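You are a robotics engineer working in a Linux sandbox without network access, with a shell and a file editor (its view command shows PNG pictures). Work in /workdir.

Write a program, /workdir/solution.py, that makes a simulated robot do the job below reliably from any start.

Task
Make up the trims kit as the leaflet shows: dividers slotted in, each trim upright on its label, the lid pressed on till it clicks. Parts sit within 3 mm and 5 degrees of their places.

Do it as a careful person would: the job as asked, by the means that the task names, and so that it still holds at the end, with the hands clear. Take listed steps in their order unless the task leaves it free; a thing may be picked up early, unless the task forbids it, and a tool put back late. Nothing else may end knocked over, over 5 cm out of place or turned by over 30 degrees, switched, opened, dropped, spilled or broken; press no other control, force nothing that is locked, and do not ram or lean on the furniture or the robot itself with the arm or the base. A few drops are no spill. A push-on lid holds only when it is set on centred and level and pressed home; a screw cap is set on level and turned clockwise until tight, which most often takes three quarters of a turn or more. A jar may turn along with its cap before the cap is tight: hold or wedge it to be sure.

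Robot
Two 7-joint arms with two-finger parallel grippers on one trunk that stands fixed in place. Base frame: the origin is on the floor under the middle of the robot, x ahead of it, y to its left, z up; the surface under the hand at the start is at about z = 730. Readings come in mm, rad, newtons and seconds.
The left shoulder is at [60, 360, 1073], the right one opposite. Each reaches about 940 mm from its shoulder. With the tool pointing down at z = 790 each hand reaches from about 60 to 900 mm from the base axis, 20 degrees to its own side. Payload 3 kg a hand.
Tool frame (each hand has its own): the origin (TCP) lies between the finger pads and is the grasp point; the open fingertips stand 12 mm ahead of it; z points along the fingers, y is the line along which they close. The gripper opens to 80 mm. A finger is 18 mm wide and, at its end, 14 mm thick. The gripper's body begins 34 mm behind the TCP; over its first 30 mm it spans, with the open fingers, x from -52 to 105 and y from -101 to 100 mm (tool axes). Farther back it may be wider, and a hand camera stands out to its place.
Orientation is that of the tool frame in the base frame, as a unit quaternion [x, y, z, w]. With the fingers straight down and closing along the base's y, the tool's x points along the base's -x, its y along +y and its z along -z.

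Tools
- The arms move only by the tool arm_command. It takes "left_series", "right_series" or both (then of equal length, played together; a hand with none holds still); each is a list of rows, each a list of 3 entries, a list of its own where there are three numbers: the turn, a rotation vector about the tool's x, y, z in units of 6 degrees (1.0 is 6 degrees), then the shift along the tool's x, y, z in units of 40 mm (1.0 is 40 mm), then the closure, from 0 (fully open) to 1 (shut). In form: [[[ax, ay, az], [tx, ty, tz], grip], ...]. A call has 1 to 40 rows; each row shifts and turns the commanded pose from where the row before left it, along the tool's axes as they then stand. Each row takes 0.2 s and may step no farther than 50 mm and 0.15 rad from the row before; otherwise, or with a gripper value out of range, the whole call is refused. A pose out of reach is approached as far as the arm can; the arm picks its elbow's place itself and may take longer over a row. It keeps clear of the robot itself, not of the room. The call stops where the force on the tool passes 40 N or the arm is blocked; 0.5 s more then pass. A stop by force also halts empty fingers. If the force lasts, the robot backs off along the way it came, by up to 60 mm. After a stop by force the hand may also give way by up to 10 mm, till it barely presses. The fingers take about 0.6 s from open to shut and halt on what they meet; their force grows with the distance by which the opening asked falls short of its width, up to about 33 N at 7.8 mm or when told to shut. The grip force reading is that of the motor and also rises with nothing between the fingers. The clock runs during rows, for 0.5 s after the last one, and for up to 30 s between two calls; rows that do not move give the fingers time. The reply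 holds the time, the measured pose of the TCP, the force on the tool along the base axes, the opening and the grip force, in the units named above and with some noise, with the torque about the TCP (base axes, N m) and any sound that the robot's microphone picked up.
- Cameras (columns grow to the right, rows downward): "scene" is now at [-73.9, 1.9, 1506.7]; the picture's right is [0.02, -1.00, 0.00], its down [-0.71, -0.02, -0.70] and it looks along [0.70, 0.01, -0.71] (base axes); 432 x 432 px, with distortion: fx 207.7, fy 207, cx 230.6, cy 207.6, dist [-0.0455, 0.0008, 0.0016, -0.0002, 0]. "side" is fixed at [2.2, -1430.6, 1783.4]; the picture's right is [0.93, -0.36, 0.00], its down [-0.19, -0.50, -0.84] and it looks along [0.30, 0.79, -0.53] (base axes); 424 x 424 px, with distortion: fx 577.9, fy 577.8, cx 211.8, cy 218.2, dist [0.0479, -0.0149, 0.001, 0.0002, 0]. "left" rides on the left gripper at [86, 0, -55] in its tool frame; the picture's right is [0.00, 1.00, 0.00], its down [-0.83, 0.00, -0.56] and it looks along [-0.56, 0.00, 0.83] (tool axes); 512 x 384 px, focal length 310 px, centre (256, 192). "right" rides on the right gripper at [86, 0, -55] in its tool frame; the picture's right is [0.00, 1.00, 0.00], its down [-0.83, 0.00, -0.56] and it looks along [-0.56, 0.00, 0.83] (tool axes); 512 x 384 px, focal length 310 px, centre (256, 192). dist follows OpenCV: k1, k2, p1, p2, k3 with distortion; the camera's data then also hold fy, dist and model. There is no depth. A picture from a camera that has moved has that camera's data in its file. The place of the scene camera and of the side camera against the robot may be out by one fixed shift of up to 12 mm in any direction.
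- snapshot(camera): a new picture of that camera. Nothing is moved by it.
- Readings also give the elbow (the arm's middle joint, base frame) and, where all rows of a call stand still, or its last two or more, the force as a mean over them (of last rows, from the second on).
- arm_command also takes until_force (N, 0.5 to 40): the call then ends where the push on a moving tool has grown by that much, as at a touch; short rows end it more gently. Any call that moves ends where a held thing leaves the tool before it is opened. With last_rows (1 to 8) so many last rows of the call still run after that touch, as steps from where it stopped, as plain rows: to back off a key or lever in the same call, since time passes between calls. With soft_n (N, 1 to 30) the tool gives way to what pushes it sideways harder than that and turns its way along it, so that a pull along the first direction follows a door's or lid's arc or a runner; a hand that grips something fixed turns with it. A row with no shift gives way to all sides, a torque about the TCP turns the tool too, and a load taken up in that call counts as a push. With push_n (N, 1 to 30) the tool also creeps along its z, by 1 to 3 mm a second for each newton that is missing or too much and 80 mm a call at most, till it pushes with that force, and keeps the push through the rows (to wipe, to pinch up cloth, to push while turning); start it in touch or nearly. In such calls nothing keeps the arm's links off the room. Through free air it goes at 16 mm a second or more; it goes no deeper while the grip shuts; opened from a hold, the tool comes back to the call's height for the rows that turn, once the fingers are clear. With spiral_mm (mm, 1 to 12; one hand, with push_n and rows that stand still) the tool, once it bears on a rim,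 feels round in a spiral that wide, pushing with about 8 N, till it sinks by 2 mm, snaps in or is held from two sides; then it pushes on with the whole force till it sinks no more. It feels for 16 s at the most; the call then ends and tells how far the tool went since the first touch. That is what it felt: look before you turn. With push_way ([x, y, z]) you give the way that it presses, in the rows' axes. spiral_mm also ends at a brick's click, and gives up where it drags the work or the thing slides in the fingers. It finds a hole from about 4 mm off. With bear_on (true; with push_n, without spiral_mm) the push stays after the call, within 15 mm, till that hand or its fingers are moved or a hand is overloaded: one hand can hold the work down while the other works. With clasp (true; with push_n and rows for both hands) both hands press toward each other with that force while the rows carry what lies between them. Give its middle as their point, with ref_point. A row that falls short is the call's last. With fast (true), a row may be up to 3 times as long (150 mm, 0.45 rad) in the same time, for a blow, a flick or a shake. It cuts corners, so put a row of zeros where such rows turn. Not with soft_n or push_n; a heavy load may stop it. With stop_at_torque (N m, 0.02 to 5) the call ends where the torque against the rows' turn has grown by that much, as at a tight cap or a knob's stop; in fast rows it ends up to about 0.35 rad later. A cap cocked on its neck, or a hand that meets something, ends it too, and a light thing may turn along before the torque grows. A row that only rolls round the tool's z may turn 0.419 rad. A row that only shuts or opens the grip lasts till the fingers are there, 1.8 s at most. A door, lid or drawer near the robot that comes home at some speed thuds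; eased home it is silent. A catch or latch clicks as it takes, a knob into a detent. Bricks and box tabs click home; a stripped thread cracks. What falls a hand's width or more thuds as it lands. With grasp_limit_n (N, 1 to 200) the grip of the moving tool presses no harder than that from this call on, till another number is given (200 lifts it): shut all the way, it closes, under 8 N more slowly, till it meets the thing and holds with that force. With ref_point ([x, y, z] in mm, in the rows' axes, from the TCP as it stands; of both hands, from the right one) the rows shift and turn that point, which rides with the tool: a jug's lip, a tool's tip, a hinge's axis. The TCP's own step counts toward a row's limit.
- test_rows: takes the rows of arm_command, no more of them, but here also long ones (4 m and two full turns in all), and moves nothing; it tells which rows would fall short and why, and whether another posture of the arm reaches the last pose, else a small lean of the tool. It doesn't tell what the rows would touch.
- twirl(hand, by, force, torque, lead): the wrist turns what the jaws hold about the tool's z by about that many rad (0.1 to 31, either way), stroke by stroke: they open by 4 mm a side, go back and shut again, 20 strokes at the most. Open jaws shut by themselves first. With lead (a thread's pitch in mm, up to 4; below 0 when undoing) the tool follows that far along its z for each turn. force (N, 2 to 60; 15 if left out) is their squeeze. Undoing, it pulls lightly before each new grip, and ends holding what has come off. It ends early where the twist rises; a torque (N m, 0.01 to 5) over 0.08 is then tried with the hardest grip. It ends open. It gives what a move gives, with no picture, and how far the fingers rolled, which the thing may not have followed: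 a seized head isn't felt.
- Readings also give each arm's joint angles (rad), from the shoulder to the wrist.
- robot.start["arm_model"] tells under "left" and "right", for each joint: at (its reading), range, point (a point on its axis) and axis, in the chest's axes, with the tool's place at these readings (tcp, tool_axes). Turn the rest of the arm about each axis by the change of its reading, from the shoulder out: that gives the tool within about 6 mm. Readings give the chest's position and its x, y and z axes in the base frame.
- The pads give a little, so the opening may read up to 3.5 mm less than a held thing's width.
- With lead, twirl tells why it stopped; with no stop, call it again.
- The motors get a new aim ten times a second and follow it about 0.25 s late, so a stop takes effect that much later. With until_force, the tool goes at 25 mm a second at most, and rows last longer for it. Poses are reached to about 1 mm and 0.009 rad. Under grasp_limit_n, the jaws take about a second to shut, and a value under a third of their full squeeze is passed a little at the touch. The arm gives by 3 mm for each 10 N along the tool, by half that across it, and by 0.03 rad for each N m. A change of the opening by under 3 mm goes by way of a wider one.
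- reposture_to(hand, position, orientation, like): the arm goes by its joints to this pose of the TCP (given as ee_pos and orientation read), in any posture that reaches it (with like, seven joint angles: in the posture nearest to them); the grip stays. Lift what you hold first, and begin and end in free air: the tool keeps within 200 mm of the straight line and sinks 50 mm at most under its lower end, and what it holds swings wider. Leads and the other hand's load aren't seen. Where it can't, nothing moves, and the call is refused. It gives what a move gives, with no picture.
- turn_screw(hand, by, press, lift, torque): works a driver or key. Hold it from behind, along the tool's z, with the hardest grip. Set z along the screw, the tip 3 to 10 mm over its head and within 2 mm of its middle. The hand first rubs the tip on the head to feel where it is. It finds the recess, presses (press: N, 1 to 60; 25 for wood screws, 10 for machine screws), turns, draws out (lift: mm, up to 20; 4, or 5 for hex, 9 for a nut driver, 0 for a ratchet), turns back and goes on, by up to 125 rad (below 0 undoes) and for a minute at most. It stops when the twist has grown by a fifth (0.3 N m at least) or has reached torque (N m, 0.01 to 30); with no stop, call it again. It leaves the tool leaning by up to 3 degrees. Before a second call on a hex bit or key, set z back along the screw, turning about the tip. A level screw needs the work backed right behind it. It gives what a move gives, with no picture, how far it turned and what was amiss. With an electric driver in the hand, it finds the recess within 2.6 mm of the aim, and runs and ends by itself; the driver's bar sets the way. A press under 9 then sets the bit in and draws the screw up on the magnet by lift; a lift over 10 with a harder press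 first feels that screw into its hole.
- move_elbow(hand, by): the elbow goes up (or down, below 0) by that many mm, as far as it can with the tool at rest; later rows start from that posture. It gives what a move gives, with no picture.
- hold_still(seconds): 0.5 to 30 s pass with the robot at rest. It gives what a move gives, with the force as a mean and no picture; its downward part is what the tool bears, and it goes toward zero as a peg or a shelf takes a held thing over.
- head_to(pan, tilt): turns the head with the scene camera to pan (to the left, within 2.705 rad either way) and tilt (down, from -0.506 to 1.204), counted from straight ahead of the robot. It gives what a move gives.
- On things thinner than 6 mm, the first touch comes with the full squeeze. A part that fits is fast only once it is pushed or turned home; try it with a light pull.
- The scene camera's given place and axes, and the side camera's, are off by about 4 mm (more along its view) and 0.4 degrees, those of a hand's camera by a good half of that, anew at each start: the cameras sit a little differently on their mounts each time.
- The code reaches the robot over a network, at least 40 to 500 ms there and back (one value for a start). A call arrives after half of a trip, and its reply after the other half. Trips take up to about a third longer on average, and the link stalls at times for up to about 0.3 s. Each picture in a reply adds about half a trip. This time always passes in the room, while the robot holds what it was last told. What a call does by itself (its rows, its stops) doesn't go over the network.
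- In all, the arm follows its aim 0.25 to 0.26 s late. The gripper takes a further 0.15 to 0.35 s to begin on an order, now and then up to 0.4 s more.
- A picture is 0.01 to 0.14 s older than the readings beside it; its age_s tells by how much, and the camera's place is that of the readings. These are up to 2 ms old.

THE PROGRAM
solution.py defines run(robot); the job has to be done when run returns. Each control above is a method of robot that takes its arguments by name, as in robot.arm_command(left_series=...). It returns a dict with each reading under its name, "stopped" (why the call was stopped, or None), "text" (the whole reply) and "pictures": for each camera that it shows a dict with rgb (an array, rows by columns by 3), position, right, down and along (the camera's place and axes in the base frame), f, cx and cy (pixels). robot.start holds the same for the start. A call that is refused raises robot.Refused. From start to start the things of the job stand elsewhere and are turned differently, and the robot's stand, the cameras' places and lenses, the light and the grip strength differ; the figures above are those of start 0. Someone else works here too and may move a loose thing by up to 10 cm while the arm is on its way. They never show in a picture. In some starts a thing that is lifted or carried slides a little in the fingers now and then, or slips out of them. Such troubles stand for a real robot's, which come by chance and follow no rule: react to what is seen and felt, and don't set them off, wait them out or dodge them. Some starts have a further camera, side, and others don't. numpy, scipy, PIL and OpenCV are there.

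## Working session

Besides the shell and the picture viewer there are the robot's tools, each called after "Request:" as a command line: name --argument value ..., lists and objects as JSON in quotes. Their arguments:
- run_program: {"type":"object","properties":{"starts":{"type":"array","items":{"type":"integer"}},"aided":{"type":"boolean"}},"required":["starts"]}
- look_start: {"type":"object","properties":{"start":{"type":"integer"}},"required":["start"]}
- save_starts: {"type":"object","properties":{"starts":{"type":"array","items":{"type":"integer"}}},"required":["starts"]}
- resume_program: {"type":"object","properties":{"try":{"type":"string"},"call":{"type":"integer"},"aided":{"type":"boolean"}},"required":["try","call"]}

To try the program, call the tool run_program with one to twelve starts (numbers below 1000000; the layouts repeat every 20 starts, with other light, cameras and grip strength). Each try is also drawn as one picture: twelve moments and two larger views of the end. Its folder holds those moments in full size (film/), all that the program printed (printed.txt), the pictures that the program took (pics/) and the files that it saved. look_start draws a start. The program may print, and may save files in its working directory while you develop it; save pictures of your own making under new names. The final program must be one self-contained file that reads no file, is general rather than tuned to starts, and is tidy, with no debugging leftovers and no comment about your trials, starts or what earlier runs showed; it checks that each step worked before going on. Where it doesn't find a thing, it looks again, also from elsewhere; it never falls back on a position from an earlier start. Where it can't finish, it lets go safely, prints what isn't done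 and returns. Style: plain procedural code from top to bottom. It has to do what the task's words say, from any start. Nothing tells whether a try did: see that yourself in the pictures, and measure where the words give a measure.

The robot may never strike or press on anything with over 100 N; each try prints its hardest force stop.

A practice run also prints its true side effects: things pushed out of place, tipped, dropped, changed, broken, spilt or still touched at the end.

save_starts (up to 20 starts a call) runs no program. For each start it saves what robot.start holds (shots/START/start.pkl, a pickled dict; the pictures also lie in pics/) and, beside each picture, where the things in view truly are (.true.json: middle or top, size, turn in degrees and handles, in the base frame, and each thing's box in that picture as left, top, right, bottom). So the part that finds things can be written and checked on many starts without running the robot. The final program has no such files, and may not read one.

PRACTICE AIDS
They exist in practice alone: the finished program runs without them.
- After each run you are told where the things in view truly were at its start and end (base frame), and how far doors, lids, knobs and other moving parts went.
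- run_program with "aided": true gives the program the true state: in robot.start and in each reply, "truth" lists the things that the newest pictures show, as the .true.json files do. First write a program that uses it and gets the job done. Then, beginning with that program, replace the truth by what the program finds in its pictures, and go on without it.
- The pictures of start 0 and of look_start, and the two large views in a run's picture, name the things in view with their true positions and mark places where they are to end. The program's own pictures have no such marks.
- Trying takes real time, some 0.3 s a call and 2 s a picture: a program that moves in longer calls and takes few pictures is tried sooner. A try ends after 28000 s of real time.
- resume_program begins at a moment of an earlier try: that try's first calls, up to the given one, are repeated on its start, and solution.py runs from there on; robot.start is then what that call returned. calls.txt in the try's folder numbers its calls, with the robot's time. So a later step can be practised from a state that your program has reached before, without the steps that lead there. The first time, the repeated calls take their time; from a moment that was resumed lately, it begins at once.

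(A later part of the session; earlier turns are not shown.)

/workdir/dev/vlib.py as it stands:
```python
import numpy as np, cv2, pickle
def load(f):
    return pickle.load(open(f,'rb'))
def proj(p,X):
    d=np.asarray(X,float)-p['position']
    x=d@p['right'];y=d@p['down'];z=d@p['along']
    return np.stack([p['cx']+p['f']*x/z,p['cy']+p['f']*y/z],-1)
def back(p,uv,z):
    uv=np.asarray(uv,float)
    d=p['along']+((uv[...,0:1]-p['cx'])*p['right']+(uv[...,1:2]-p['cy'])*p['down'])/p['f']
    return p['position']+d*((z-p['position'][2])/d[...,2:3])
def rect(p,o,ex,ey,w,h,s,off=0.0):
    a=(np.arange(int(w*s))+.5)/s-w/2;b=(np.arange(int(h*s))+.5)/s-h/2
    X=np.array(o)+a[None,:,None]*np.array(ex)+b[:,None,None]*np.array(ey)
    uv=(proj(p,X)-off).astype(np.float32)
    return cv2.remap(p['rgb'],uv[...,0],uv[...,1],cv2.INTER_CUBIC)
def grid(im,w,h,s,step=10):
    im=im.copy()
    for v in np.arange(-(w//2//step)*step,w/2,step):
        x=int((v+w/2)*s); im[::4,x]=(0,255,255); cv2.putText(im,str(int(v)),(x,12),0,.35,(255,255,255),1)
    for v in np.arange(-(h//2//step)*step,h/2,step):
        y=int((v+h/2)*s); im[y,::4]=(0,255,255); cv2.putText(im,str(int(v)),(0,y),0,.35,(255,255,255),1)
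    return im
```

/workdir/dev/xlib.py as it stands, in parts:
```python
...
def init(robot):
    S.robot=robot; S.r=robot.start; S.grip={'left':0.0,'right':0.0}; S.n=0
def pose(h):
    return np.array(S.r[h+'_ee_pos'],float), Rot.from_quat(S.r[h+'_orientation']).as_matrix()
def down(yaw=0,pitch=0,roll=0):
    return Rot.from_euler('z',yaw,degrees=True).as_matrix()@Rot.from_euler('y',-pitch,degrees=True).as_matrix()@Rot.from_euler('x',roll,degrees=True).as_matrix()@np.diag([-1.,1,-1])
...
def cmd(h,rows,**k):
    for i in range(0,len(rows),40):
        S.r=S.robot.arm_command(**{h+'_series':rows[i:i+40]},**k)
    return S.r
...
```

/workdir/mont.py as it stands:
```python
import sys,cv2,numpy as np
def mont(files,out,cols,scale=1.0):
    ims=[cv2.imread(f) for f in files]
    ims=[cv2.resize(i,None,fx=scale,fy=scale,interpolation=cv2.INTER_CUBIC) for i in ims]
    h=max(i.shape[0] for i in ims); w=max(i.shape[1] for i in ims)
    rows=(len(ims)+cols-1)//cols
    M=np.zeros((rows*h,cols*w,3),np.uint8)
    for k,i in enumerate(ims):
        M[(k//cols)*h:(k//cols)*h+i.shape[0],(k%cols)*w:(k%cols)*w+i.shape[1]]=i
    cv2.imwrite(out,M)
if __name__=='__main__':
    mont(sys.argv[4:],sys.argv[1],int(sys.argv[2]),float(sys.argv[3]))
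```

```bash
cd /workdir; d=runs/003_start0; cut -c1-420 $d/printed.txt | head -64; python3 mont.py v/a.png 2 1.5 $d/hand{0,1,2,3}.png
```

```text
start 0.0 [491.2, -175.4, 997.7] [0.0, 1.0, 0.0, 0.0] [-0.4, -0.5, 0.0] 79.9 0.1 None
moved 1.6 [641.9, -74.8, 897.8] [-0.001, 1.0, -0.001, -0.002] [0.2, -0.6, 0.4] 79.9 0.1 None
 hold 2.7 [641.9, -75.1, 897.7] [-0.001, 1.0, 0.0, 0.0] [0.0, -0.9, 0.1] 79.9 0.0 None
 hold 3.8 [641.9, -75.2, 897.7] [-0.001, 1.0, 0.0, 0.0] [-0.2, 0.4, 0.7] 79.9 0.0 None
 hold 4.9 [641.9, -75.1, 897.6] [-0.001, 1.0, 0.0, 0.0] [0.2, 0.3, 0.5] 79.9 0.0 None
   cam [ 85.1    1.37 -54.9 ]
moved 6.6 [487.9, -175.8, 994.4] [-0.001, 1.0, 0.001, 0.002] [-0.3, 0.1, 0.1] 79.9 0.0 None
 hold 7.7 [488.3, -175.6, 994.5] [0.0, 1.0, 0.0, 0.0] [-0.1, -0.5, 1.1] 79.9 0.0 None
 hold 8.8 [488.3, -175.6, 994.5] [0.0, 1.0, 0.0, 0.0] [-0.2, 0.1, -1.0] 79.9 0.0 None
 hold 9.9 [488.3, -175.6, 994.5] [0.0, 1.0, 0.0, 0.0] [-0.9, 0.1, -0.5] 79.9 0.2 None
   cam [ 85.2   1.1 -55. ]
moved 11.6 [641.6, -76.4, 896.5] [0.0, 1.0, -0.001, -0.002] [-0.6, 0.4, 0.7] 79.9 0.1 None
 hold 12.7 [641.3, -76.5, 896.1] [-0.001, 1.0, 0.0, 0.0] [-0.2, -0.7, 0.5] 79.9 0.0 None
 hold 13.8 [641.3, -76.5, 896.1] [-0.001, 1.0, 0.0, 0.0] [0.6, 0.4, 0.1] 79.9 0.1 None
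 hold 14.9 [641.3, -76.5, 896.1] [-0.001, 1.0, 0.0, 0.0] [-0.5, 0.1, -0.5] 79.9 0.0 None
 zero 15.7 [641.3, -76.5, 896.1] [-0.001, 1.0, 0.0, 0.0] [0.5, 0.6, -0.6] 79.9 0.1 None
   cam [ 85.     1.17 -54.8 ]
moved 17.4 [489.8, -175.0, 997.4] [0.0, 1.0, 0.001, 0.002] [0.5, 0.1, -1.0] 79.9 0.0 None
 hold 18.5 [490.0, -174.6, 997.8] [0.0, 1.0, 0.0, 0.0] [-0.1, -0.4, 0.8] 79.9 0.0 None
 hold 19.6 [490.0, -174.6, 997.8] [0.0, 1.0, 0.0, 0.0] [-0.2, -0.7, -0.7] 79.9 0.0 None
 hold 20.6 [490.0, -174.7, 997.8] [0.0, 1.0, 0.0, 0.0] [-0.8, 0.5, 0.3] 79.9 0.1 None
 zero 21.4 [490.0, -174.7, 997.8] [0.0, 1.0, 0.0, 0.0] [0.5, -0.2, -0.4] 79.9 0.0 None
   cam [ 84.8   1.1 -55. ]
tiny 22.3 [491.8, -175.7, 997.9] [0.0, 1.0, 0.0, 0.0] [-1.0, -0.1, -0.1] 79.9 0.0 None
tiny 23.1 [491.6, -175.6, 997.9] [0.0, 1.0, 0.0, 0.0] [-0.8, 0.2, -0.2] 79.9 0.1 None
tiny 23.9 [492.9, -175.7, 998.0] [0.0, 1.0, 0.0, 0.0] [0.5, 0.1, 0.1] 79.9 0.0 None
tiny 24.7 [492.9, -175.7, 998.1] [0.0, 1.0, 0.0, 0.0] [-0.3, 1.0, 0.0] 79.9 0.1 None
grip 0.5 25.9 [492.8, -176.8, 998.0] [0.0, 1.0, 0.0, 0.0] [0.9, -0.1, -0.9] 40.0 0.0 None
grip 0.52 27.3 [492.8, -176.8, 998.0] [0.0, 1.0, 0.0, 0.0] [0.1, 0.1, -0.4] 38.3 0.0 None
grip 0.55 28.8 [492.8, -176.8, 998.0] [0.0, 1.0, 0.0, 0.0] [0.0, -0.7, 0.7] 36.4 0.0 None
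grip 0.6 30.5 [492.8, -176.8, 998.0] [0.0, 1.0, 0.0, 0.0] [-0.4, 0.4, 0.3] 32.4 0.1 None
grip 0.9 31.7 [492.8, -176.8, 998.0] [0.0, 1.0, 0.0, 0.0] [1.3, -0.6, -0.1] 8.6 0.0 None
grip 1.0 32.9 [492.8, -176.8, 998.0] [0.0, 1.0, 0.0, 0.0] [-1.3, -0.8, -0.1] 0.1 25.7 None
grip 0.8 34.1 [492.8, -176.8, 998.0] [0.0, 1.0, 0.0, 0.0] [0.1, 0.6, 0.2] 15.7 0.0 None
t: 34.1
left_ee_pos: [479.6, 326.6, 1053.1]
left_orientation: [0.0, 1.0, 0.0, 0.0]
left_force: [-0.3, 0.4, -0.1]
left_mean force: [-0.05, 0.12, -0.14]
left_moment: [-0.03, -0.04, -0.02]
left_finger_gap: 80.0
left_gripper_force: 0.1
left_joint angles: [-0.017, -0.363, 0.093, 2.503, 0.038, 1.002, 0.049]
left_elbow: [23.7, 351.6, 1398.9]
right_ee_pos: [492.8, -176.8, 998.0]
right_orientation: [0.0, 1.0, 0.0, 0.0]
right_force: [0.1, 0.6, 0.2]
right_mean force: [0.01, -0.2, -0.01]
right_moment: [0.0, 0.0, 0.0]
right_finger_gap: 15.7
right_gripper_force: 0.0
right_joint angles: [0.272, -0.134, 0.127, 2.428, 0.023, 0.848, 0.382]
right_elbow: [93.4, -339.7, 1395.8]
right joints allow a turn about the tool's z of: [1.745, -4.014]
chest position: [0.1, 0.2, 1073.1]
chest axes: [[1.0, 0.0, 0.0], [0.0, 1.0, 0.0], [0.0, 0.0, 1.0]]
head pan, tilt: [0.021, 0.796]
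{'stopped': None, 'text': 'right hand would fall short: row 1 (row 1: the arm is stretched; short by 138.0 mm and 0.0 rad; no clear posture reaches the last pose from here)', 'right hand would fall short': 'row 1 (row 1: the arm is stretched; short by 138.0 mm and 0.0 rad; no clear posture reaches the last pose from here)', 'truth': [{'name': 'trims case', 'centre': [682.0, 23.0, 756.0], 'size': [250.0, 138.0, 52.0],
{'stopped': None, 'text': 'every row is in reach', 'every row is in reach': '', 'truth': [{'name': 'trims case', 'centre': [682.0, 23.0, 756.0], 'size': [250.0, 138.0, 52.0], 'yaw': -103.0, 'tilt': 0, 'foot_top_z': [730.0, 782.0]}, {'name': 'long divider', 'centre': [558.0, -305.0, 758.0], 'size': [242.0, 3.0, 40.0], 'yaw': -90.0, 'tilt': 0, 'foot_top_z': [738.0, 778.0]}, {'name': 'short divider', 'centre': [591.0, -
{'stopped': None, 'text': 'right hand would fall short: row 1 (row 1: joint 2, 7 at its end (1 is at the shoulder); short by 2.0 mm and 0.559 rad; another posture of the arm reaches the last pose)', 'right hand would fall short': 'row 1 (row 1: joint 2, 7 at its end (1 is at the shoulder); short by 2.0 mm and 0.559 rad; another posture of the arm reaches the last pose)', 'truth': [{'name': 'trims case', 'centre': [68
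move right [560 -30 950] err [0.4 1.7 1. ] [-0.11  0.11  0.11] t 36.4 None F [0.3, 0.2, 0.1] gap 39.9 []
move left [ 560  200 1000] err [-0.5 -1.2 -0.6] [-0.2  -0.32 -0.3 ] t 39.8 None F [1.0, -0.7, -1.6] gap 80.0 []
move right [560 -30 950] err [-1.  -0.4 -2.2] [-0.16  0.32 -0.16] t 43.1 None F [-0.5, 0.6, -0.1] gap 39.9 []
move right [560 -30 950] err [ 0.5 -0.9  0.8] [ 0.45 -0.19  0.03] t 45.3 None F [0.6, -0.3, -0.5] gap 39.9 []
```

View /workdir/v/a.png

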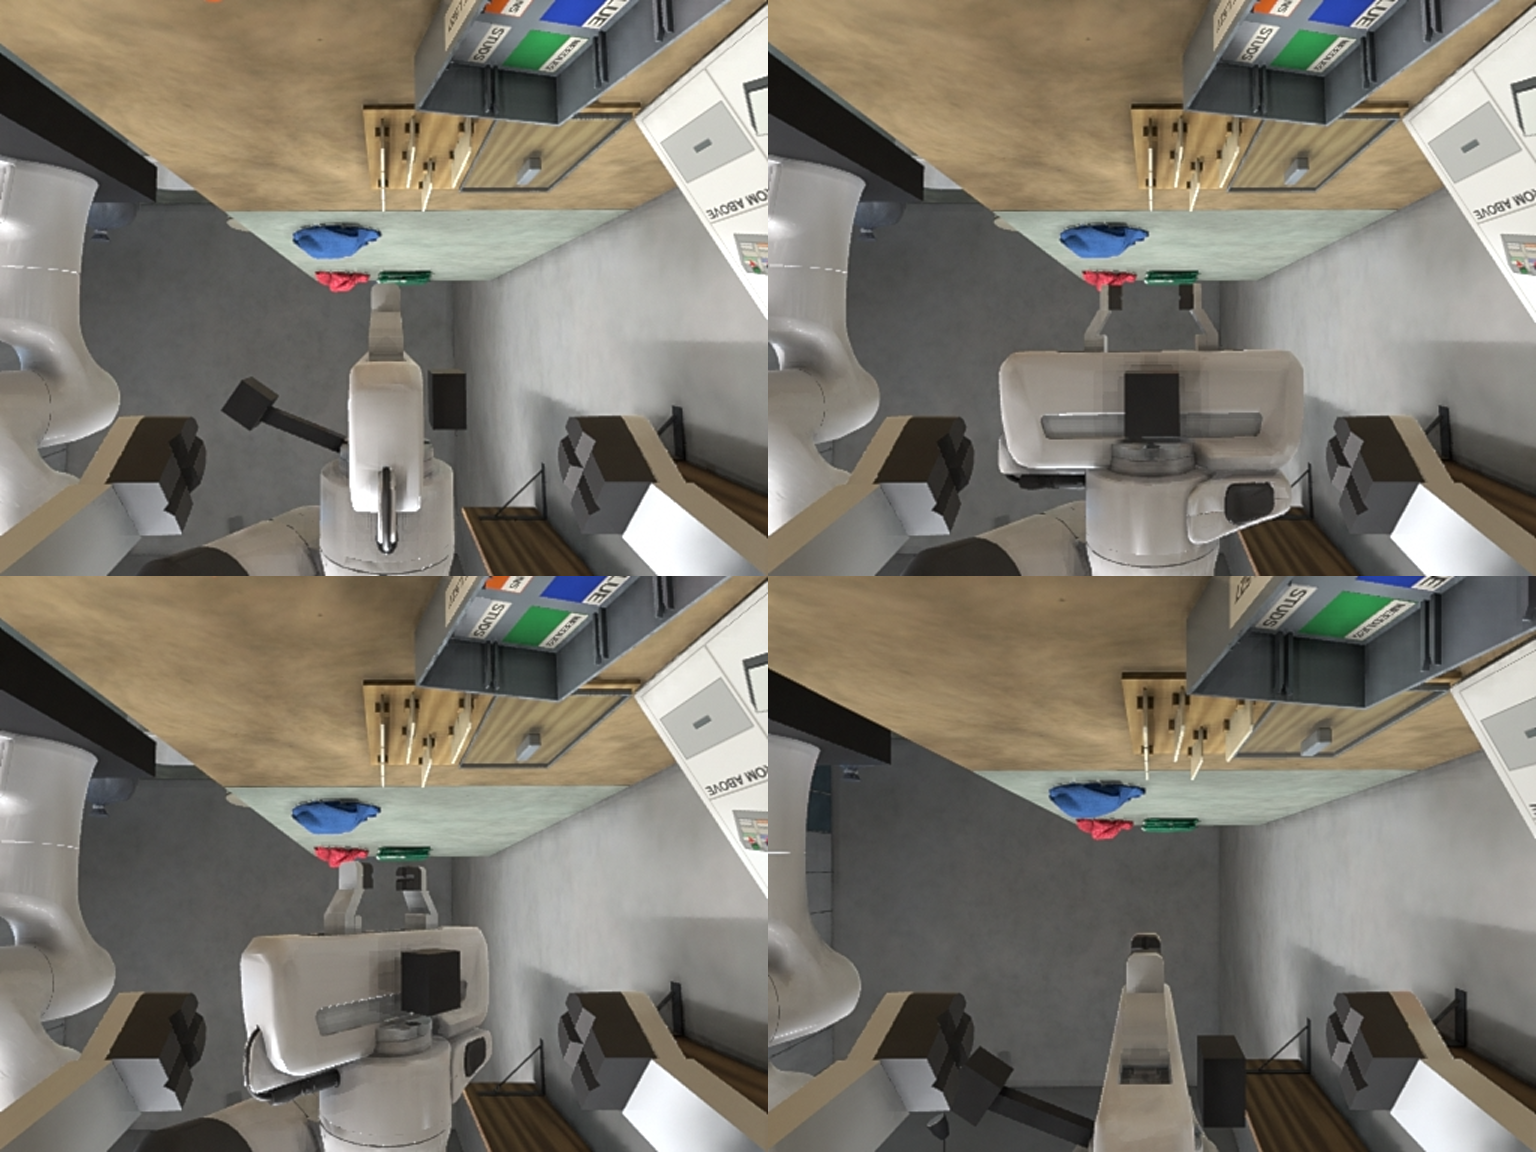

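```bash
cd /workdir; python3 - <<'E'
import sys; sys.path.insert(0,'dev')
from vlib import *
d='runs/003_start0/'
p,r=load(d+'hand0.pkl')
a=grid(rect(p,[560.4,-28.3,951+60],[-1,0,0],[0,0,-1],240,170,4),240,170,4)
p,r=load(d+'hand1.pkl')
b=grid(rect(p,[559,-30.4,947.8+60],[-1,0,0],[0,0,-1],240,170,4),240,170,4)
cv2.imwrite('v/a.png',np.hstack([a,b])[:,:,::-1])
E
cat > dev/x3.py <<'E'
def run(robot):
    init(robot); h='right'
    rng=np.random.default_rng(0)
    P,R=pose(h)
    def go(p1,R1,fr):
        nonlocal P,R
        rv=Rot.from_matrix(R.T@R1).as_rotvec(); rows=[];Rc=R
        for f in fr:
            rows.append([list(np.degrees(rv*f)/6),list(Rc.T@(p1-P)*f/40),0.5]); Rc=Rc@Rot.from_rotvec(rv*f).as_matrix()
        cmd(h,rows); P,R=p1,R1
    def err():
        p,r=pose(h); return np.r_[p-P,Rot.from_matrix(r@R.T).as_rotvec(degrees=True)]
    np.set_printoptions(suppress=True,precision=2,linewidth=150)
    for mode in range(3):
        for i in range(7):
            p1=np.array([rng.uniform(450,720),rng.uniform(-400,0),rng.uniform(880,960)]);R1=down(rng.uniform(-60,60))
            n=int(max(np.linalg.norm(p1-P)/30,np.linalg.norm(Rot.from_matrix(R.T@R1).as_rotvec())/.1))+1
            fr=np.ones(n)
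            if mode>=1: fr=np.r_[fr,.6,.3,.1,.03]
            if mode==2: fr=np.r_[fr,0,0,0,0]
            go(p1,R1,fr/fr.sum()); e0=err()
            go(P,R,[0]); e1=err()
            go(P+[0,0,-30],R,np.ones(6)/6); e2=err()
            go(P+[0,0,-10],R,np.ones(5)/5); e3=err()
            print(mode,e0,e1[:3],e2,e3[:3])
E
cat dev/xlib.py dev/x3.py > solution.py
```

```text
(no output)
```

Request:
run_program --starts '[1]'

```text
start 1: the program ran to its end; ended at 158 s after 84 calls; force stops 0; side effects: none; picture: runs/004_start1/film.png
truly, at the start (base frame, mm): trims case middle [678.0, -40.0, 756.0], turned -90.0 degrees; long divider middle [608.0, -355.0, 758.0], turned -90.0 degrees; short divider middle [641.0, -295.0, 758.0], turned -90.0 degrees; short divider middle [671.0, -415.0, 758.0], turned -90.0 degrees; short divider middle [701.0, -295.0, 758.0], turned -90.0 degrees; small white spool middle [477.0, -11.0, 749.0], turned 143.0 degrees; small red spool middle [900.0, 219.0, 744.0], turned 96.0 degrees; small blue spool middle [455.0, 289.0, 749.0], turned -62.0 degrees; needle tube middle [813.0, -42.0, 749.0], turned 152.0 degrees; elastic roll middle [729.0, 438.0, 745.0], turned -57.0 degrees; size label roll middle [793.0, 96.0, 745.0], turned 112.0 degrees; orange button pot middle [690.0, 195.0, 756.0], turned 93.0 degrees; press stud tin middle [548.0, -106.0, 744.0], turned 76.0 degrees; trims case lid middle [801.0, -355.0, 752.0], turned -90.0 degrees; small pink spool middle [609.0, 284.0, 757.0], turned -87.0 degrees; trims kit parts board middle [733.0, -355.0, 740.0], turned -90.0 degrees
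truly, at the end (base frame, mm): trims case middle [678.0, -40.0, 756.0], turned -90.0 degrees; long divider middle [608.0, -355.0, 758.0], turned -90.0 degrees; short divider middle [641.0, -295.0, 758.0], turned -90.0 degrees; short divider middle [671.0, -415.0, 758.0], turned -90.0 degrees; short divider middle [701.0, -295.0, 758.0], turned -90.0 degrees; small white spool middle [477.0, -11.0, 749.0], turned 143.0 degrees; small red spool middle [900.0, 219.0, 744.0], turned 96.0 degrees; small blue spool middle [455.0, 289.0, 749.0], turned -62.0 degrees; needle tube middle [813.0, -42.0, 749.0], turned 152.0 degrees; elastic roll middle [729.0, 438.0, 745.0], turned -57.0 degrees; size label roll middle [793.0, 96.0, 745.0], turned 112.0 degrees; orange button pot middle [690.0, 195.0, 756.0], turned 93.0 degrees; press stud tin middle [548.0, -106.0, 744.0], turned 76.0 degrees; trims case lid middle [801.0, -355.0, 752.0], turned -90.0 degrees; trims kit parts board middle [733.0, -355.0, 740.0], turned -90.0 degrees; small pink spool middle [609.0, 284.0, 757.0], turned -87.0 degrees
0 [-0.18 -0.11  0.32  0.1  -0.06  0.12] [-0.28 -0.11  0.42] [-0.98 -0.11  0.62  0.1  -0.06  0.22] [ 0.12 -0.31  0.62]
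0 [ 0.32  0.4   0.37 -0.08  0.33  0.12] [0.22 0.2  0.37] [-0.48 -0.3   0.17 -0.05  0.22 -0.13] [-0.08 -0.5  -0.13]
0 [-0.48 -0.63  0.03  0.27  0.24 -0.07] [-0.58 -0.63  0.13] [ 0.12 -0.33 -0.37  0.27  0.24  0.18] [-0.08 -0.23 -0.27]
0 [ 1.1   1.67 -1.27  0.18  0.18  0.13] [ 1.    1.67 -1.17] [ 0.1  -0.73 -0.97  0.04  0.11  0.02] [ 0.3   0.37 -0.37]
0 [-0.06 -1.18 -0.08  0.13  0.22  0.1 ] [ 0.54 -0.98  0.72] [-0.36  0.22 -0.08  0.24  0.1  -0.01] [-0.06  0.02 -0.28]
0 [-0.65 -0.51 -0.95 -0.15  0.21  0.06] [-0.25 -0.31 -1.05] [-0.75 -0.61 -0.25 -0.15  0.21  0.06] [-0.35 -0.31 -0.55]
0 [-0.25 -0.37 -1.78 -0.17  0.3  -0.06] [-0.15 -0.57 -1.98] [-0.05  0.83 -0.88 -0.11  0.2  -0.31] [ 0.45 -0.67 -0.78]
1 [ 0.4  -0.48 -0.68 -0.21  0.14  0.23] [ 0.4  -0.58 -0.58] [-0.5  -0.98 -0.58 -0.21  0.14  0.23] [0.3  0.42 0.22]
1 [ 0.62 -0.3  -0.13 -0.02 -0.11  0.17] [ 0.72 -0.3  -0.23] [ 0.02 -0.1  -0.63 -0.14 -0.09  0.04] [-0.18  0.1  -0.43]
1 [ 0.52 -0.8   0.48 -0.15 -0.21  0.16] [ 0.42 -0.9   0.28] [ 0.72 -0.4  -0.12 -0.15 -0.21  0.16] [ 0.92 -0.1   0.48]
1 [ 0.19 -0.65  0.26  0.15  0.21  0.22] [ 0.19 -0.45  0.26] [ 0.19 -0.15 -0.64  0.17  0.32  0.34] [ 0.29  0.35 -1.24]
1 [ 0.26 -0.31 -0.77  0.    0.    0.15] [ 0.26 -0.51 -0.77] [ 0.76 -0.21 -0.47  0.    0.    0.04] [ 0.26 -0.31 -0.47]
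1 [-0.28 -0.16  0.33  0.16 -0.28  0.42] [-0.28 -0.26  0.23] [-0.68 -0.56  0.03  0.08 -0.14 -0.05] [ 0.52 -0.36 -0.37]
1 [ 0.25 -0.13  0.21  0.04  0.11  0.02] [0.25 0.17 0.41] [ 0.35 -0.93  0.41  0.    0.    0.02] [1.55 0.57 0.51]
2 [-0.99 -1.13  0.15  0.05 -0.15  0.37] [-0.99 -1.13  0.15] [-0.59 -0.63 -0.05  0.05 -0.15  0.37] [-0.59 -0.53 -0.05]
2 [ 0.17 -0.81  0.44  0.01 -0.11  0.  ] [ 0.17 -0.81  0.44] [ 0.07 -1.01  0.04  0.01 -0.11  0.  ] [ 0.07 -0.71  0.34]
2 [-0.25 -0.7   0.34 -0.1  -0.05  0.03] [-0.25 -0.7   0.24] [-0.15  0.5   1.04 -0.1  -0.05  0.03] [-0.85 -0.3   0.24]
2 [ 1.02 -0.9  -0.23  0.    0.    0.08] [ 1.02 -0.9  -0.23] [-0.18 -0.6  -0.33  0.    0.    0.08] [ 0.82  0.3  -0.53]
2 [-1.   -1.14  1.01 -0.22  0.13  0.25] [-1.   -1.14  0.91] [-0.3  -0.24 -0.39 -0.22  0.13  0.25] [-0.3  -0.44  0.21]
2 [-1.26 -0.14  0.18 -0.23  0.01 -0.02] [-1.26 -0.14  0.18] [-0.16 -0.94 -0.12 -0.22  0.12 -0.02] [ 0.54 -0.74 -0.12]
2 [-0.09 -0.47  0.56  0.07 -0.22  0.37] [-0.09 -0.47  0.56] [-0.19 -0.17 -0.64  0.14 -0.08  0.37] [-0.59 -0.07  1.06]
```

View /workdir/v/a.png

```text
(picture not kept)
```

```bash
cd /workdir; cat > dev/a_motion.py <<'E'
import numpy as np, cv2, pickle
from types import SimpleNamespace
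from scipy.spatial.transform import Rotation

TABLE = 730.0
DOWN = np.diag([-1.0, 1.0, -1.0])
SHOULDER = {"left": np.array([60.0, 360.0, 1073.0]), "right": np.array([60.0, -360.0, 1073.0])}
MID_TWIST = {"left": -np.pi / 4, "right": np.pi / 4}

def rotation(vector):
    return Rotation.from_rotvec(vector).as_matrix()

def rotvec(R):
    return Rotation.from_matrix(R).as_rotvec()

def wrap(angle):
    return (angle + np.pi) % (2 * np.pi) - np.pi

def attitude(yaw, lean=(0.0, 0.0)):
    return rotation([lean[0], lean[1], 0]) @ rotation([0, 0, yaw]) @ DOWN

def pitched(yaw, pitch):
    return attitude(yaw, (pitch * np.sin(yaw), -pitch * np.cos(yaw)))

def yaw_and_lean(R):
    up = -R[:, 2]
    lean = np.array([-up[1], up[0], 0.0]) / np.sinc(np.arccos(np.clip(up[2], -1, 1)) / np.pi)
    flat = rotation(-lean) @ R @ DOWN
    return np.arctan2(flat[1, 0], flat[0, 0]), lean[:2]

def easy_yaw(hand, p):
    d = p - SHOULDER[hand]
    return np.arctan2(d[1], d[0]) + MID_TWIST[hand]

def measured(job, hand):
    return np.array(job.reply[hand + "_ee_pos"], float), Rotation.from_quat(job.reply[hand + "_orientation"]).as_matrix()

def begin(robot):
    job = SimpleNamespace(robot=robot, reply=robot.start, aim={}, grip={"left": 0.0, "right": 0.0})
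    for hand in SHOULDER:
        job.aim[hand] = measured(job, hand)
    return job

def line(hand, start, goal, step=30.0, turn=0.12):
    (p0, R0), (p1, R1) = start, goal
    (y0, l0), (y1, l1) = yaw_and_lean(R0), yaw_and_lean(R1)
    y0 = easy_yaw(hand, p0) + wrap(y0 - easy_yaw(hand, p0))
    y1 = easy_yaw(hand, p1) + wrap(y1 - easy_yaw(hand, p1))
    count = max(1, int(np.ceil(max(np.linalg.norm(p1 - p0) / step, np.hypot(y1 - y0, np.linalg.norm(l1 - l0)) / turn))))
    shares = np.r_[0.4, np.ones(count), 0.5, 0.15] if count > 2 else np.ones(count)
    return [(p0 + s * (p1 - p0), attitude(y0 + s * (y1 - y0), l0 + s * (l1 - l0))) for s in np.cumsum(shares) / shares.sum()]

def rows_for(start, poses, grip):
    rows = []
    for (p0, R0), (p1, R1) in zip([start] + poses, poses):
        rows.append([(np.degrees(rotvec(R0.T @ R1)) / 6).tolist(), (R0.T @ (p1 - p0) / 40).tolist(), float(grip)])
    return rows

def play(job, hand, poses, **options):
    for i in range(0, len(poses), 40):
        part = poses[i:i + 40]
        job.reply = job.robot.arm_command(**{hand + "_series": rows_for(job.aim[hand], part, job.grip[hand])}, **options)
        job.aim[hand] = part[-1]
        if job.reply["stopped"]:
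            job.aim[hand] = measured(job, hand)
            return False
    return True

def glide(job, hand, p, R=None, step=30.0, **options):
    R = job.aim[hand][1] if R is None else R
    ok = play(job, hand, line(hand, job.aim[hand], (np.array(p, float), R), step), **options)
    show(job, hand, 'glide', p, R)
    return ok

def set_gap(job, hand, gap, **options):
    job.grip[hand] = float(np.clip(1 - gap / 80, 0, 1))
    play(job, hand, [job.aim[hand]], **options)
    show(job, hand, 'gap %s' % gap, *job.aim[hand])

def show(job, hand, tag, p, R):
    r = job.reply; q, Q = measured(job, hand)
    extra = [l for l in r['text'].split('\n') if not l.startswith(('left_', 'right_', 'chest', 'head', 't:')) and 'joints allow' not in l]
    print(tag, hand[0], r['t'], np.round(p, 1), 'err', np.round(q - p, 1), np.round(np.degrees(rotvec(Q @ R.T)), 1), 'F', r[hand + '_force'], 'gap', r[hand + '_finger_gap'], r[hand + '_gripper_force'], r['stopped'] or '', extra or '')

def snap(job, hand, name):
    r = job.robot.snapshot(camera=hand)
    p = r['pictures'][hand]
    cv2.imwrite(name + '.png', p['rgb'][:, :, ::-1])
    pickle.dump((p, dict(truth=r.get('truth'), pose=measured(job, hand), gap=job.reply[hand + '_finger_gap'], hand=hand)), open(name + '.pkl', 'wb'))
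    return r

np.set_printoptions(suppress=True, precision=2, linewidth=170)
E
python3 - <<'E'
import sys; sys.path.insert(0,'/workdir/dev')
from vlib import *
np.set_printoptions(suppress=True,precision=1)
d=load('/workdir/shots/0/start.pkl')['pictures']
def ray(p,uv):
    K=np.array([[p['f'],0,p['cx']],[0,p.get('fy',p['f']),p['cy']],[0,0,1]])
    x=cv2.undistortPoints(np.array([[uv]],float),K,np.array(p.get('dist',np.zeros(5))))[0,0]
    v=p['along']+x[0]*p['right']+x[1]*p['down']; return p['position'],v/np.linalg.norm(v)
def onz(p,uv,z):
    o,v=ray(p,uv); return o+v*(z-o[2])/v[2]
def tri(*rs):
    A=sum(np.eye(3)-np.outer(v,v) for o,v in rs); b=sum((np.eye(3)-np.outer(v,v))@o for o,v in rs); return np.linalg.solve(A,b)
sc,sd=d['scene'],d['side']
print('table',[onz(sc,uv,730) for uv in [(74,288),(386,292),(130,168),(330,170)]])
print('leaflet top l',tri(ray(sc,(193.5,133)),ray(sd,(302,118))),'top r',tri(ray(sc,(271,134)),ray(sd,(372,166))))
print('leaflet foot',onz(sc,(194.5,187.5),730),onz(sd,(261,194),730),onz(sd,(320,251),730))
print('shelf',tri(ray(sc,(103,97)),ray(sd,(246,34))))
E
```

```text
table [array([235.9, 617.4, 730. ]), array([ 245.9, -587.7,  730. ]), array([1037.2,  684.6,  730. ]), array([1042.6, -617.7,  730. ])]
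leaflet top l [978.4 222.8 999.2] top r [ 980.7 -189.9 1002.9]
leaflet foot [845.6 230.9 730. ] [828.9 211.3 730. ] [ 848.1 -178.4  730. ]
shelf [ 932.   614.2 1198.6]
```

```bash
cd /workdir; cat > dev/x4.py <<'E'
def tr(job,name,near=None):
    c=[t for t in job.reply['truth'] if t['name']==name]
    if near is not None: c.sort(key=lambda t:np.linalg.norm(np.array(t['centre'][:2])-near[:2]))
    return c[0] if c else None
def run(robot):
    job=begin(robot); h='left'; rad=np.radians
    set_gap(job,h,36)
    for yaw in (0,90,45):
        R=attitude(rad(yaw))
        glide(job,h,[420,660,800],R)
        for depth in ((4,10,16,20,24,28,33) if yaw!=90 else (4,16,28)):
            glide(job,h,[420,660,742-depth],R)
            play(job,h,[(np.array([420,660-3.*i,742-depth]),R) for i in range(1,30)],until_force=3)
            q,_=measured(job,h); print('PROBE',yaw,depth,q,job.reply['left_force'],job.reply['stopped'])
            glide(job,h,[420,660,742-depth],R)
        glide(job,h,[420,660,800],R)
    glide(job,h,[380,480,800],attitude(0))
    glide(job,h,[380,480,735],attitude(0),step=2,until_force=3)
    glide(job,h,[380,480,900],attitude(0))
    h='right'; R=attitude(rad(90))
    set_gap(job,h,18)
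    glide(job,h,[608,-355,820],R); snap(job,h,'a0')
    glide(job,h,[608,-355,773],R,step=5,until_force=5)
    set_gap(job,h,0); snap(job,h,'a1')
    glide(job,h,[608,-355,850],R); snap(job,h,'a2')
    glide(job,h,[678,-40,825],R); r=snap(job,h,'a3'); print([t for t in r['truth'] if 'div' in t['name'] or t['name']=='trims case'])
    glide(job,h,[678,-40,760],R,step=3,until_force=10); snap(job,h,'a4')
    set_gap(job,h,18)
    glide(job,h,[678,-40,850],R); r=snap(job,h,'a5'); print([t for t in r['truth'] if 'div' in t['name'] or t['name']=='trims case'])
    for (x,y),cy in zip([(641,-295),(671,-415),(701,-295)],(61.1,0,-61.1)):
        R=attitude(rad(90))
        glide(job,h,[x,y-20,830],R)
        glide(job,h,[x,y-20,773],R,step=5,until_force=5)
        set_gap(job,h,0)
        glide(job,h,[x,y-20,850],R); snap(job,h,'b%d'%x)
        R=attitude(0)
        glide(job,h,[678-20,-40+cy,850],R)
        glide(job,h,[678-20,-40+cy,825],R); snap(job,h,'c%d'%x)
        glide(job,h,[678-20,-40+cy,760],R,step=3,until_force=10)
        set_gap(job,h,14)
        glide(job,h,[678-20,-40+cy,850],R); r=snap(job,h,'d%d'%x); print([t for t in r['truth'] if 'div' in t['name'] or t['name']=='trims case'])
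    # tin
    R=attitude(rad(42)); set_gap(job,h,50)
    glide(job,h,[548,-106,820],R); snap(job,h,'t0')
    glide(job,h,[548,-106,758-7+12],R,step=5,until_force=5)
    set_gap(job,h,0); snap(job,h,'t1')
    glide(job,h,[548,-106,840],R); snap(job,h,'t2')
    c=np.array([678-33.75,-40-91.7]); 
    glide(job,h,[*c,840],R); glide(job,h,[*c,800],R); snap(job,h,'t3')
    glide(job,h,[*c,760],R,step=2,until_force=3); r=snap(job,h,'t4'); print([t for t in r['truth'] if 'tin' in t['name'] or t['name']=='trims case'])
    set_gap(job,h,38)
    glide(job,h,[*c,840],R,step=8); r=snap(job,h,'t5'); print([t for t in r['truth'] if 'tin' in t['name'] or t['name']=='trims case'])
    # lid
    R=attitude(rad(90)); set_gap(job,h,40)
    glide(job,h,[801,-355,840],R); snap(job,h,'l0')
    glide(job,h,[801,-355,755],R,step=3,until_force=4)
    glide(job,h,job.aim[h][0]+[0,0,3],R)
    set_gap(job,h,0); snap(job,h,'l1')
    glide(job,h,[801,-355,850],R); snap(job,h,'l2')
    glide(job,h,[678,-40,850],R); glide(job,h,[678,-40,820],R); snap(job,h,'l3')
    for f in (3,5,8,10,10):
        glide(job,h,job.aim[h][0]-[0,0,30],R,step=2,until_force=f); 
    r=snap(job,h,'l4'); print([t for t in r['truth'] if 'lid' in t['name'] or t['name']=='trims case'])
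    set_gap(job,h,40)
    glide(job,h,[678,-40,900],R); r=snap(job,h,'l5'); print([t for t in r['truth'] if 'lid' in t['name'] or t['name']=='trims case'])
E
cat dev/a_motion.py dev/x4.py > solution.py
```

```text
(no output)
```

Request:
run_program --starts '[1]' --aided true

```text
start 1: the program ran to its end; ended at 307 s after 149 calls; force stops 0; side effects: none; picture: runs/005_start1/film.png
truly, at the start (base frame, mm): trims case middle [678.0, -40.0, 756.0], turned -90.0 degrees; long divider middle [608.0, -355.0, 758.0], turned -90.0 degrees; short divider middle [641.0, -295.0, 758.0], turned -90.0 degrees; short divider middle [671.0, -415.0, 758.0], turned -90.0 degrees; short divider middle [701.0, -295.0, 758.0], turned -90.0 degrees; small white spool middle [477.0, -11.0, 749.0], turned 143.0 degrees; small red spool middle [900.0, 219.0, 744.0], turned 96.0 degrees; small blue spool middle [455.0, 289.0, 749.0], turned -62.0 degrees; needle tube middle [813.0, -42.0, 749.0], turned 152.0 degrees; elastic roll middle [729.0, 438.0, 745.0], turned -57.0 degrees; size label roll middle [793.0, 96.0, 745.0], turned 112.0 degrees; orange button pot middle [690.0, 195.0, 756.0], turned 93.0 degrees; press stud tin middle [548.0, -106.0, 744.0], turned 76.0 degrees; trims case lid middle [801.0, -355.0, 752.0], turned -90.0 degrees; small pink spool middle [609.0, 284.0, 757.0], turned -87.0 degrees; trims kit parts board middle [733.0, -355.0, 740.0], turned -90.0 degrees
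truly, at the end (base frame, mm): trims case middle [679.0, -56.0, 756.0], turned -91.0 degrees; long divider middle [679.0, -57.0, 756.0], turned -91.0 degrees; short divider middle [679.0, 4.0, 756.0], turned 179.0 degrees; short divider middle [679.0, -56.0, 756.0], turned 179.0 degrees; short divider middle [677.0, -118.0, 756.0], turned 179.0 degrees; small white spool middle [477.0, -11.0, 749.0], turned 143.0 degrees; small red spool middle [900.0, 219.0, 744.0], turned 96.0 degrees; small blue spool middle [455.0, 289.0, 749.0], turned -62.0 degrees; needle tube middle [813.0, -42.0, 749.0], turned 152.0 degrees; elastic roll middle [729.0, 438.0, 745.0], turned -57.0 degrees; size label roll middle [793.0, 96.0, 745.0], turned 112.0 degrees; orange button pot middle [690.0, 195.0, 756.0], turned 93.0 degrees; press stud tin middle [644.0, -138.0, 753.0], turned 6.0 degrees; trims case lid middle [677.0, -39.0, 796.0], turned -90.0 degrees; trims kit leaflet middle [983.0, -40.0, 863.0], turned -90.0 degrees; small pink spool middle [609.0, 284.0, 757.0], turned -87.0 degrees
98.9 [678.  -40.7 776.9] err [-0.7 -0.4 29.9] [ 0.2 -0.1  0.2] F [0.0, 0.2, -1.1] gap 15.8 22.2 stopped in row 4 (right hand): the force on the tool changed by as much as was asked; the commanded pose now lies on the row's line, as far along as the tool got ["stopped in row 4 (right hand): the force on the tool changed by as much as was asked; the commanded pose now lies on the row's line, as far along as the tool got"]
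glide r 300.5 [677.3 -41.1 776.8] err [ 0.4  0.3 30. ] [ 0.2 -0.1  0.2] F [-0.9, 0.3, 0.3] gap 15.8 22.5 stopped in row 5 (right hand): the force on the tool changed by as much as was asked; the commanded pose now lies on the row's line, as far along as the tool got ["stopped in row 5 (right hand): the force on the tool changed by as much as was asked; the commanded pose now lies on the row's line, as far along as the tool got"]
glide r 302.0 [677.7 -40.8 776.8] err [-0.2  0.2 30. ] [ 0.2 -0.1  0.2] F [0.4, -0.6, 0.8] gap 15.8 21.7 stopped in row 5 (right hand): the force on the tool changed by as much as was asked; the commanded pose now lies on the row's line, as far along as the tool got ["stopped in row 5 (right hand): the force on the tool changed by as much as was asked; the commanded pose now lies on the row's line, as far along as the tool got"]
glide r 303.8 [677.5 -40.6 776.8] err [ 0.   0.9 30.2] [-0.  -0.3  0.2] F [-0.2, -0.3, 0.0] gap 15.8 22.3 stopped in row 5 (right hand): the force on the tool changed by as much as was asked; the commanded pose now lies on the row's line, as far along as the tool got ["stopped in row 5 (right hand): the force on the tool changed by as much as was asked; the commanded pose now lies on the row's line, as far along as the tool got"]
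[{'name': 'trims case', 'centre': [679.0, -56.0, 756.0], 'size': [250.0, 138.0, 52.0], 'yaw': -91.0, 'tilt': 0, 'foot_top_z': [730.0, 782.0]}, {'name': 'trims case lid', 'centre': [678.0, -40.0, 796.0], 'size': [255.0, 143.0, 28.0], 'yaw': -90.0, 'tilt': 0, 'foot_top_z': [781.0, 811.0]}]
gap 40 r 305.2 [677.5 -39.7 807. ] err [-0.7 -0.1 -0.3] [0. 0. 0.] F [0.5, -0.2, 0.0] gap 39.5 0.0  
glide r 307.2 [678 -40 900] err [ 0.5 -0.7 -0.4] [0.  0.2 0.2] F [0.0, 0.0, -0.4] gap 39.5 0.0  
[{'name': 'trims case', 'centre': [679.0, -56.0, 756.0], 'size': [250.0, 138.0, 52.0], 'yaw': -91.0, 'tilt': 0, 'foot_top_z': [730.0, 782.0]}, {'name': 'trims case lid', 'centre': [677.0, -39.0, 796.0], 'size': [255.0, 143.0, 28.0], 'yaw': -90.0, 'tilt': 3, 'foot_top_z': [774.0, 817.0]}]
```

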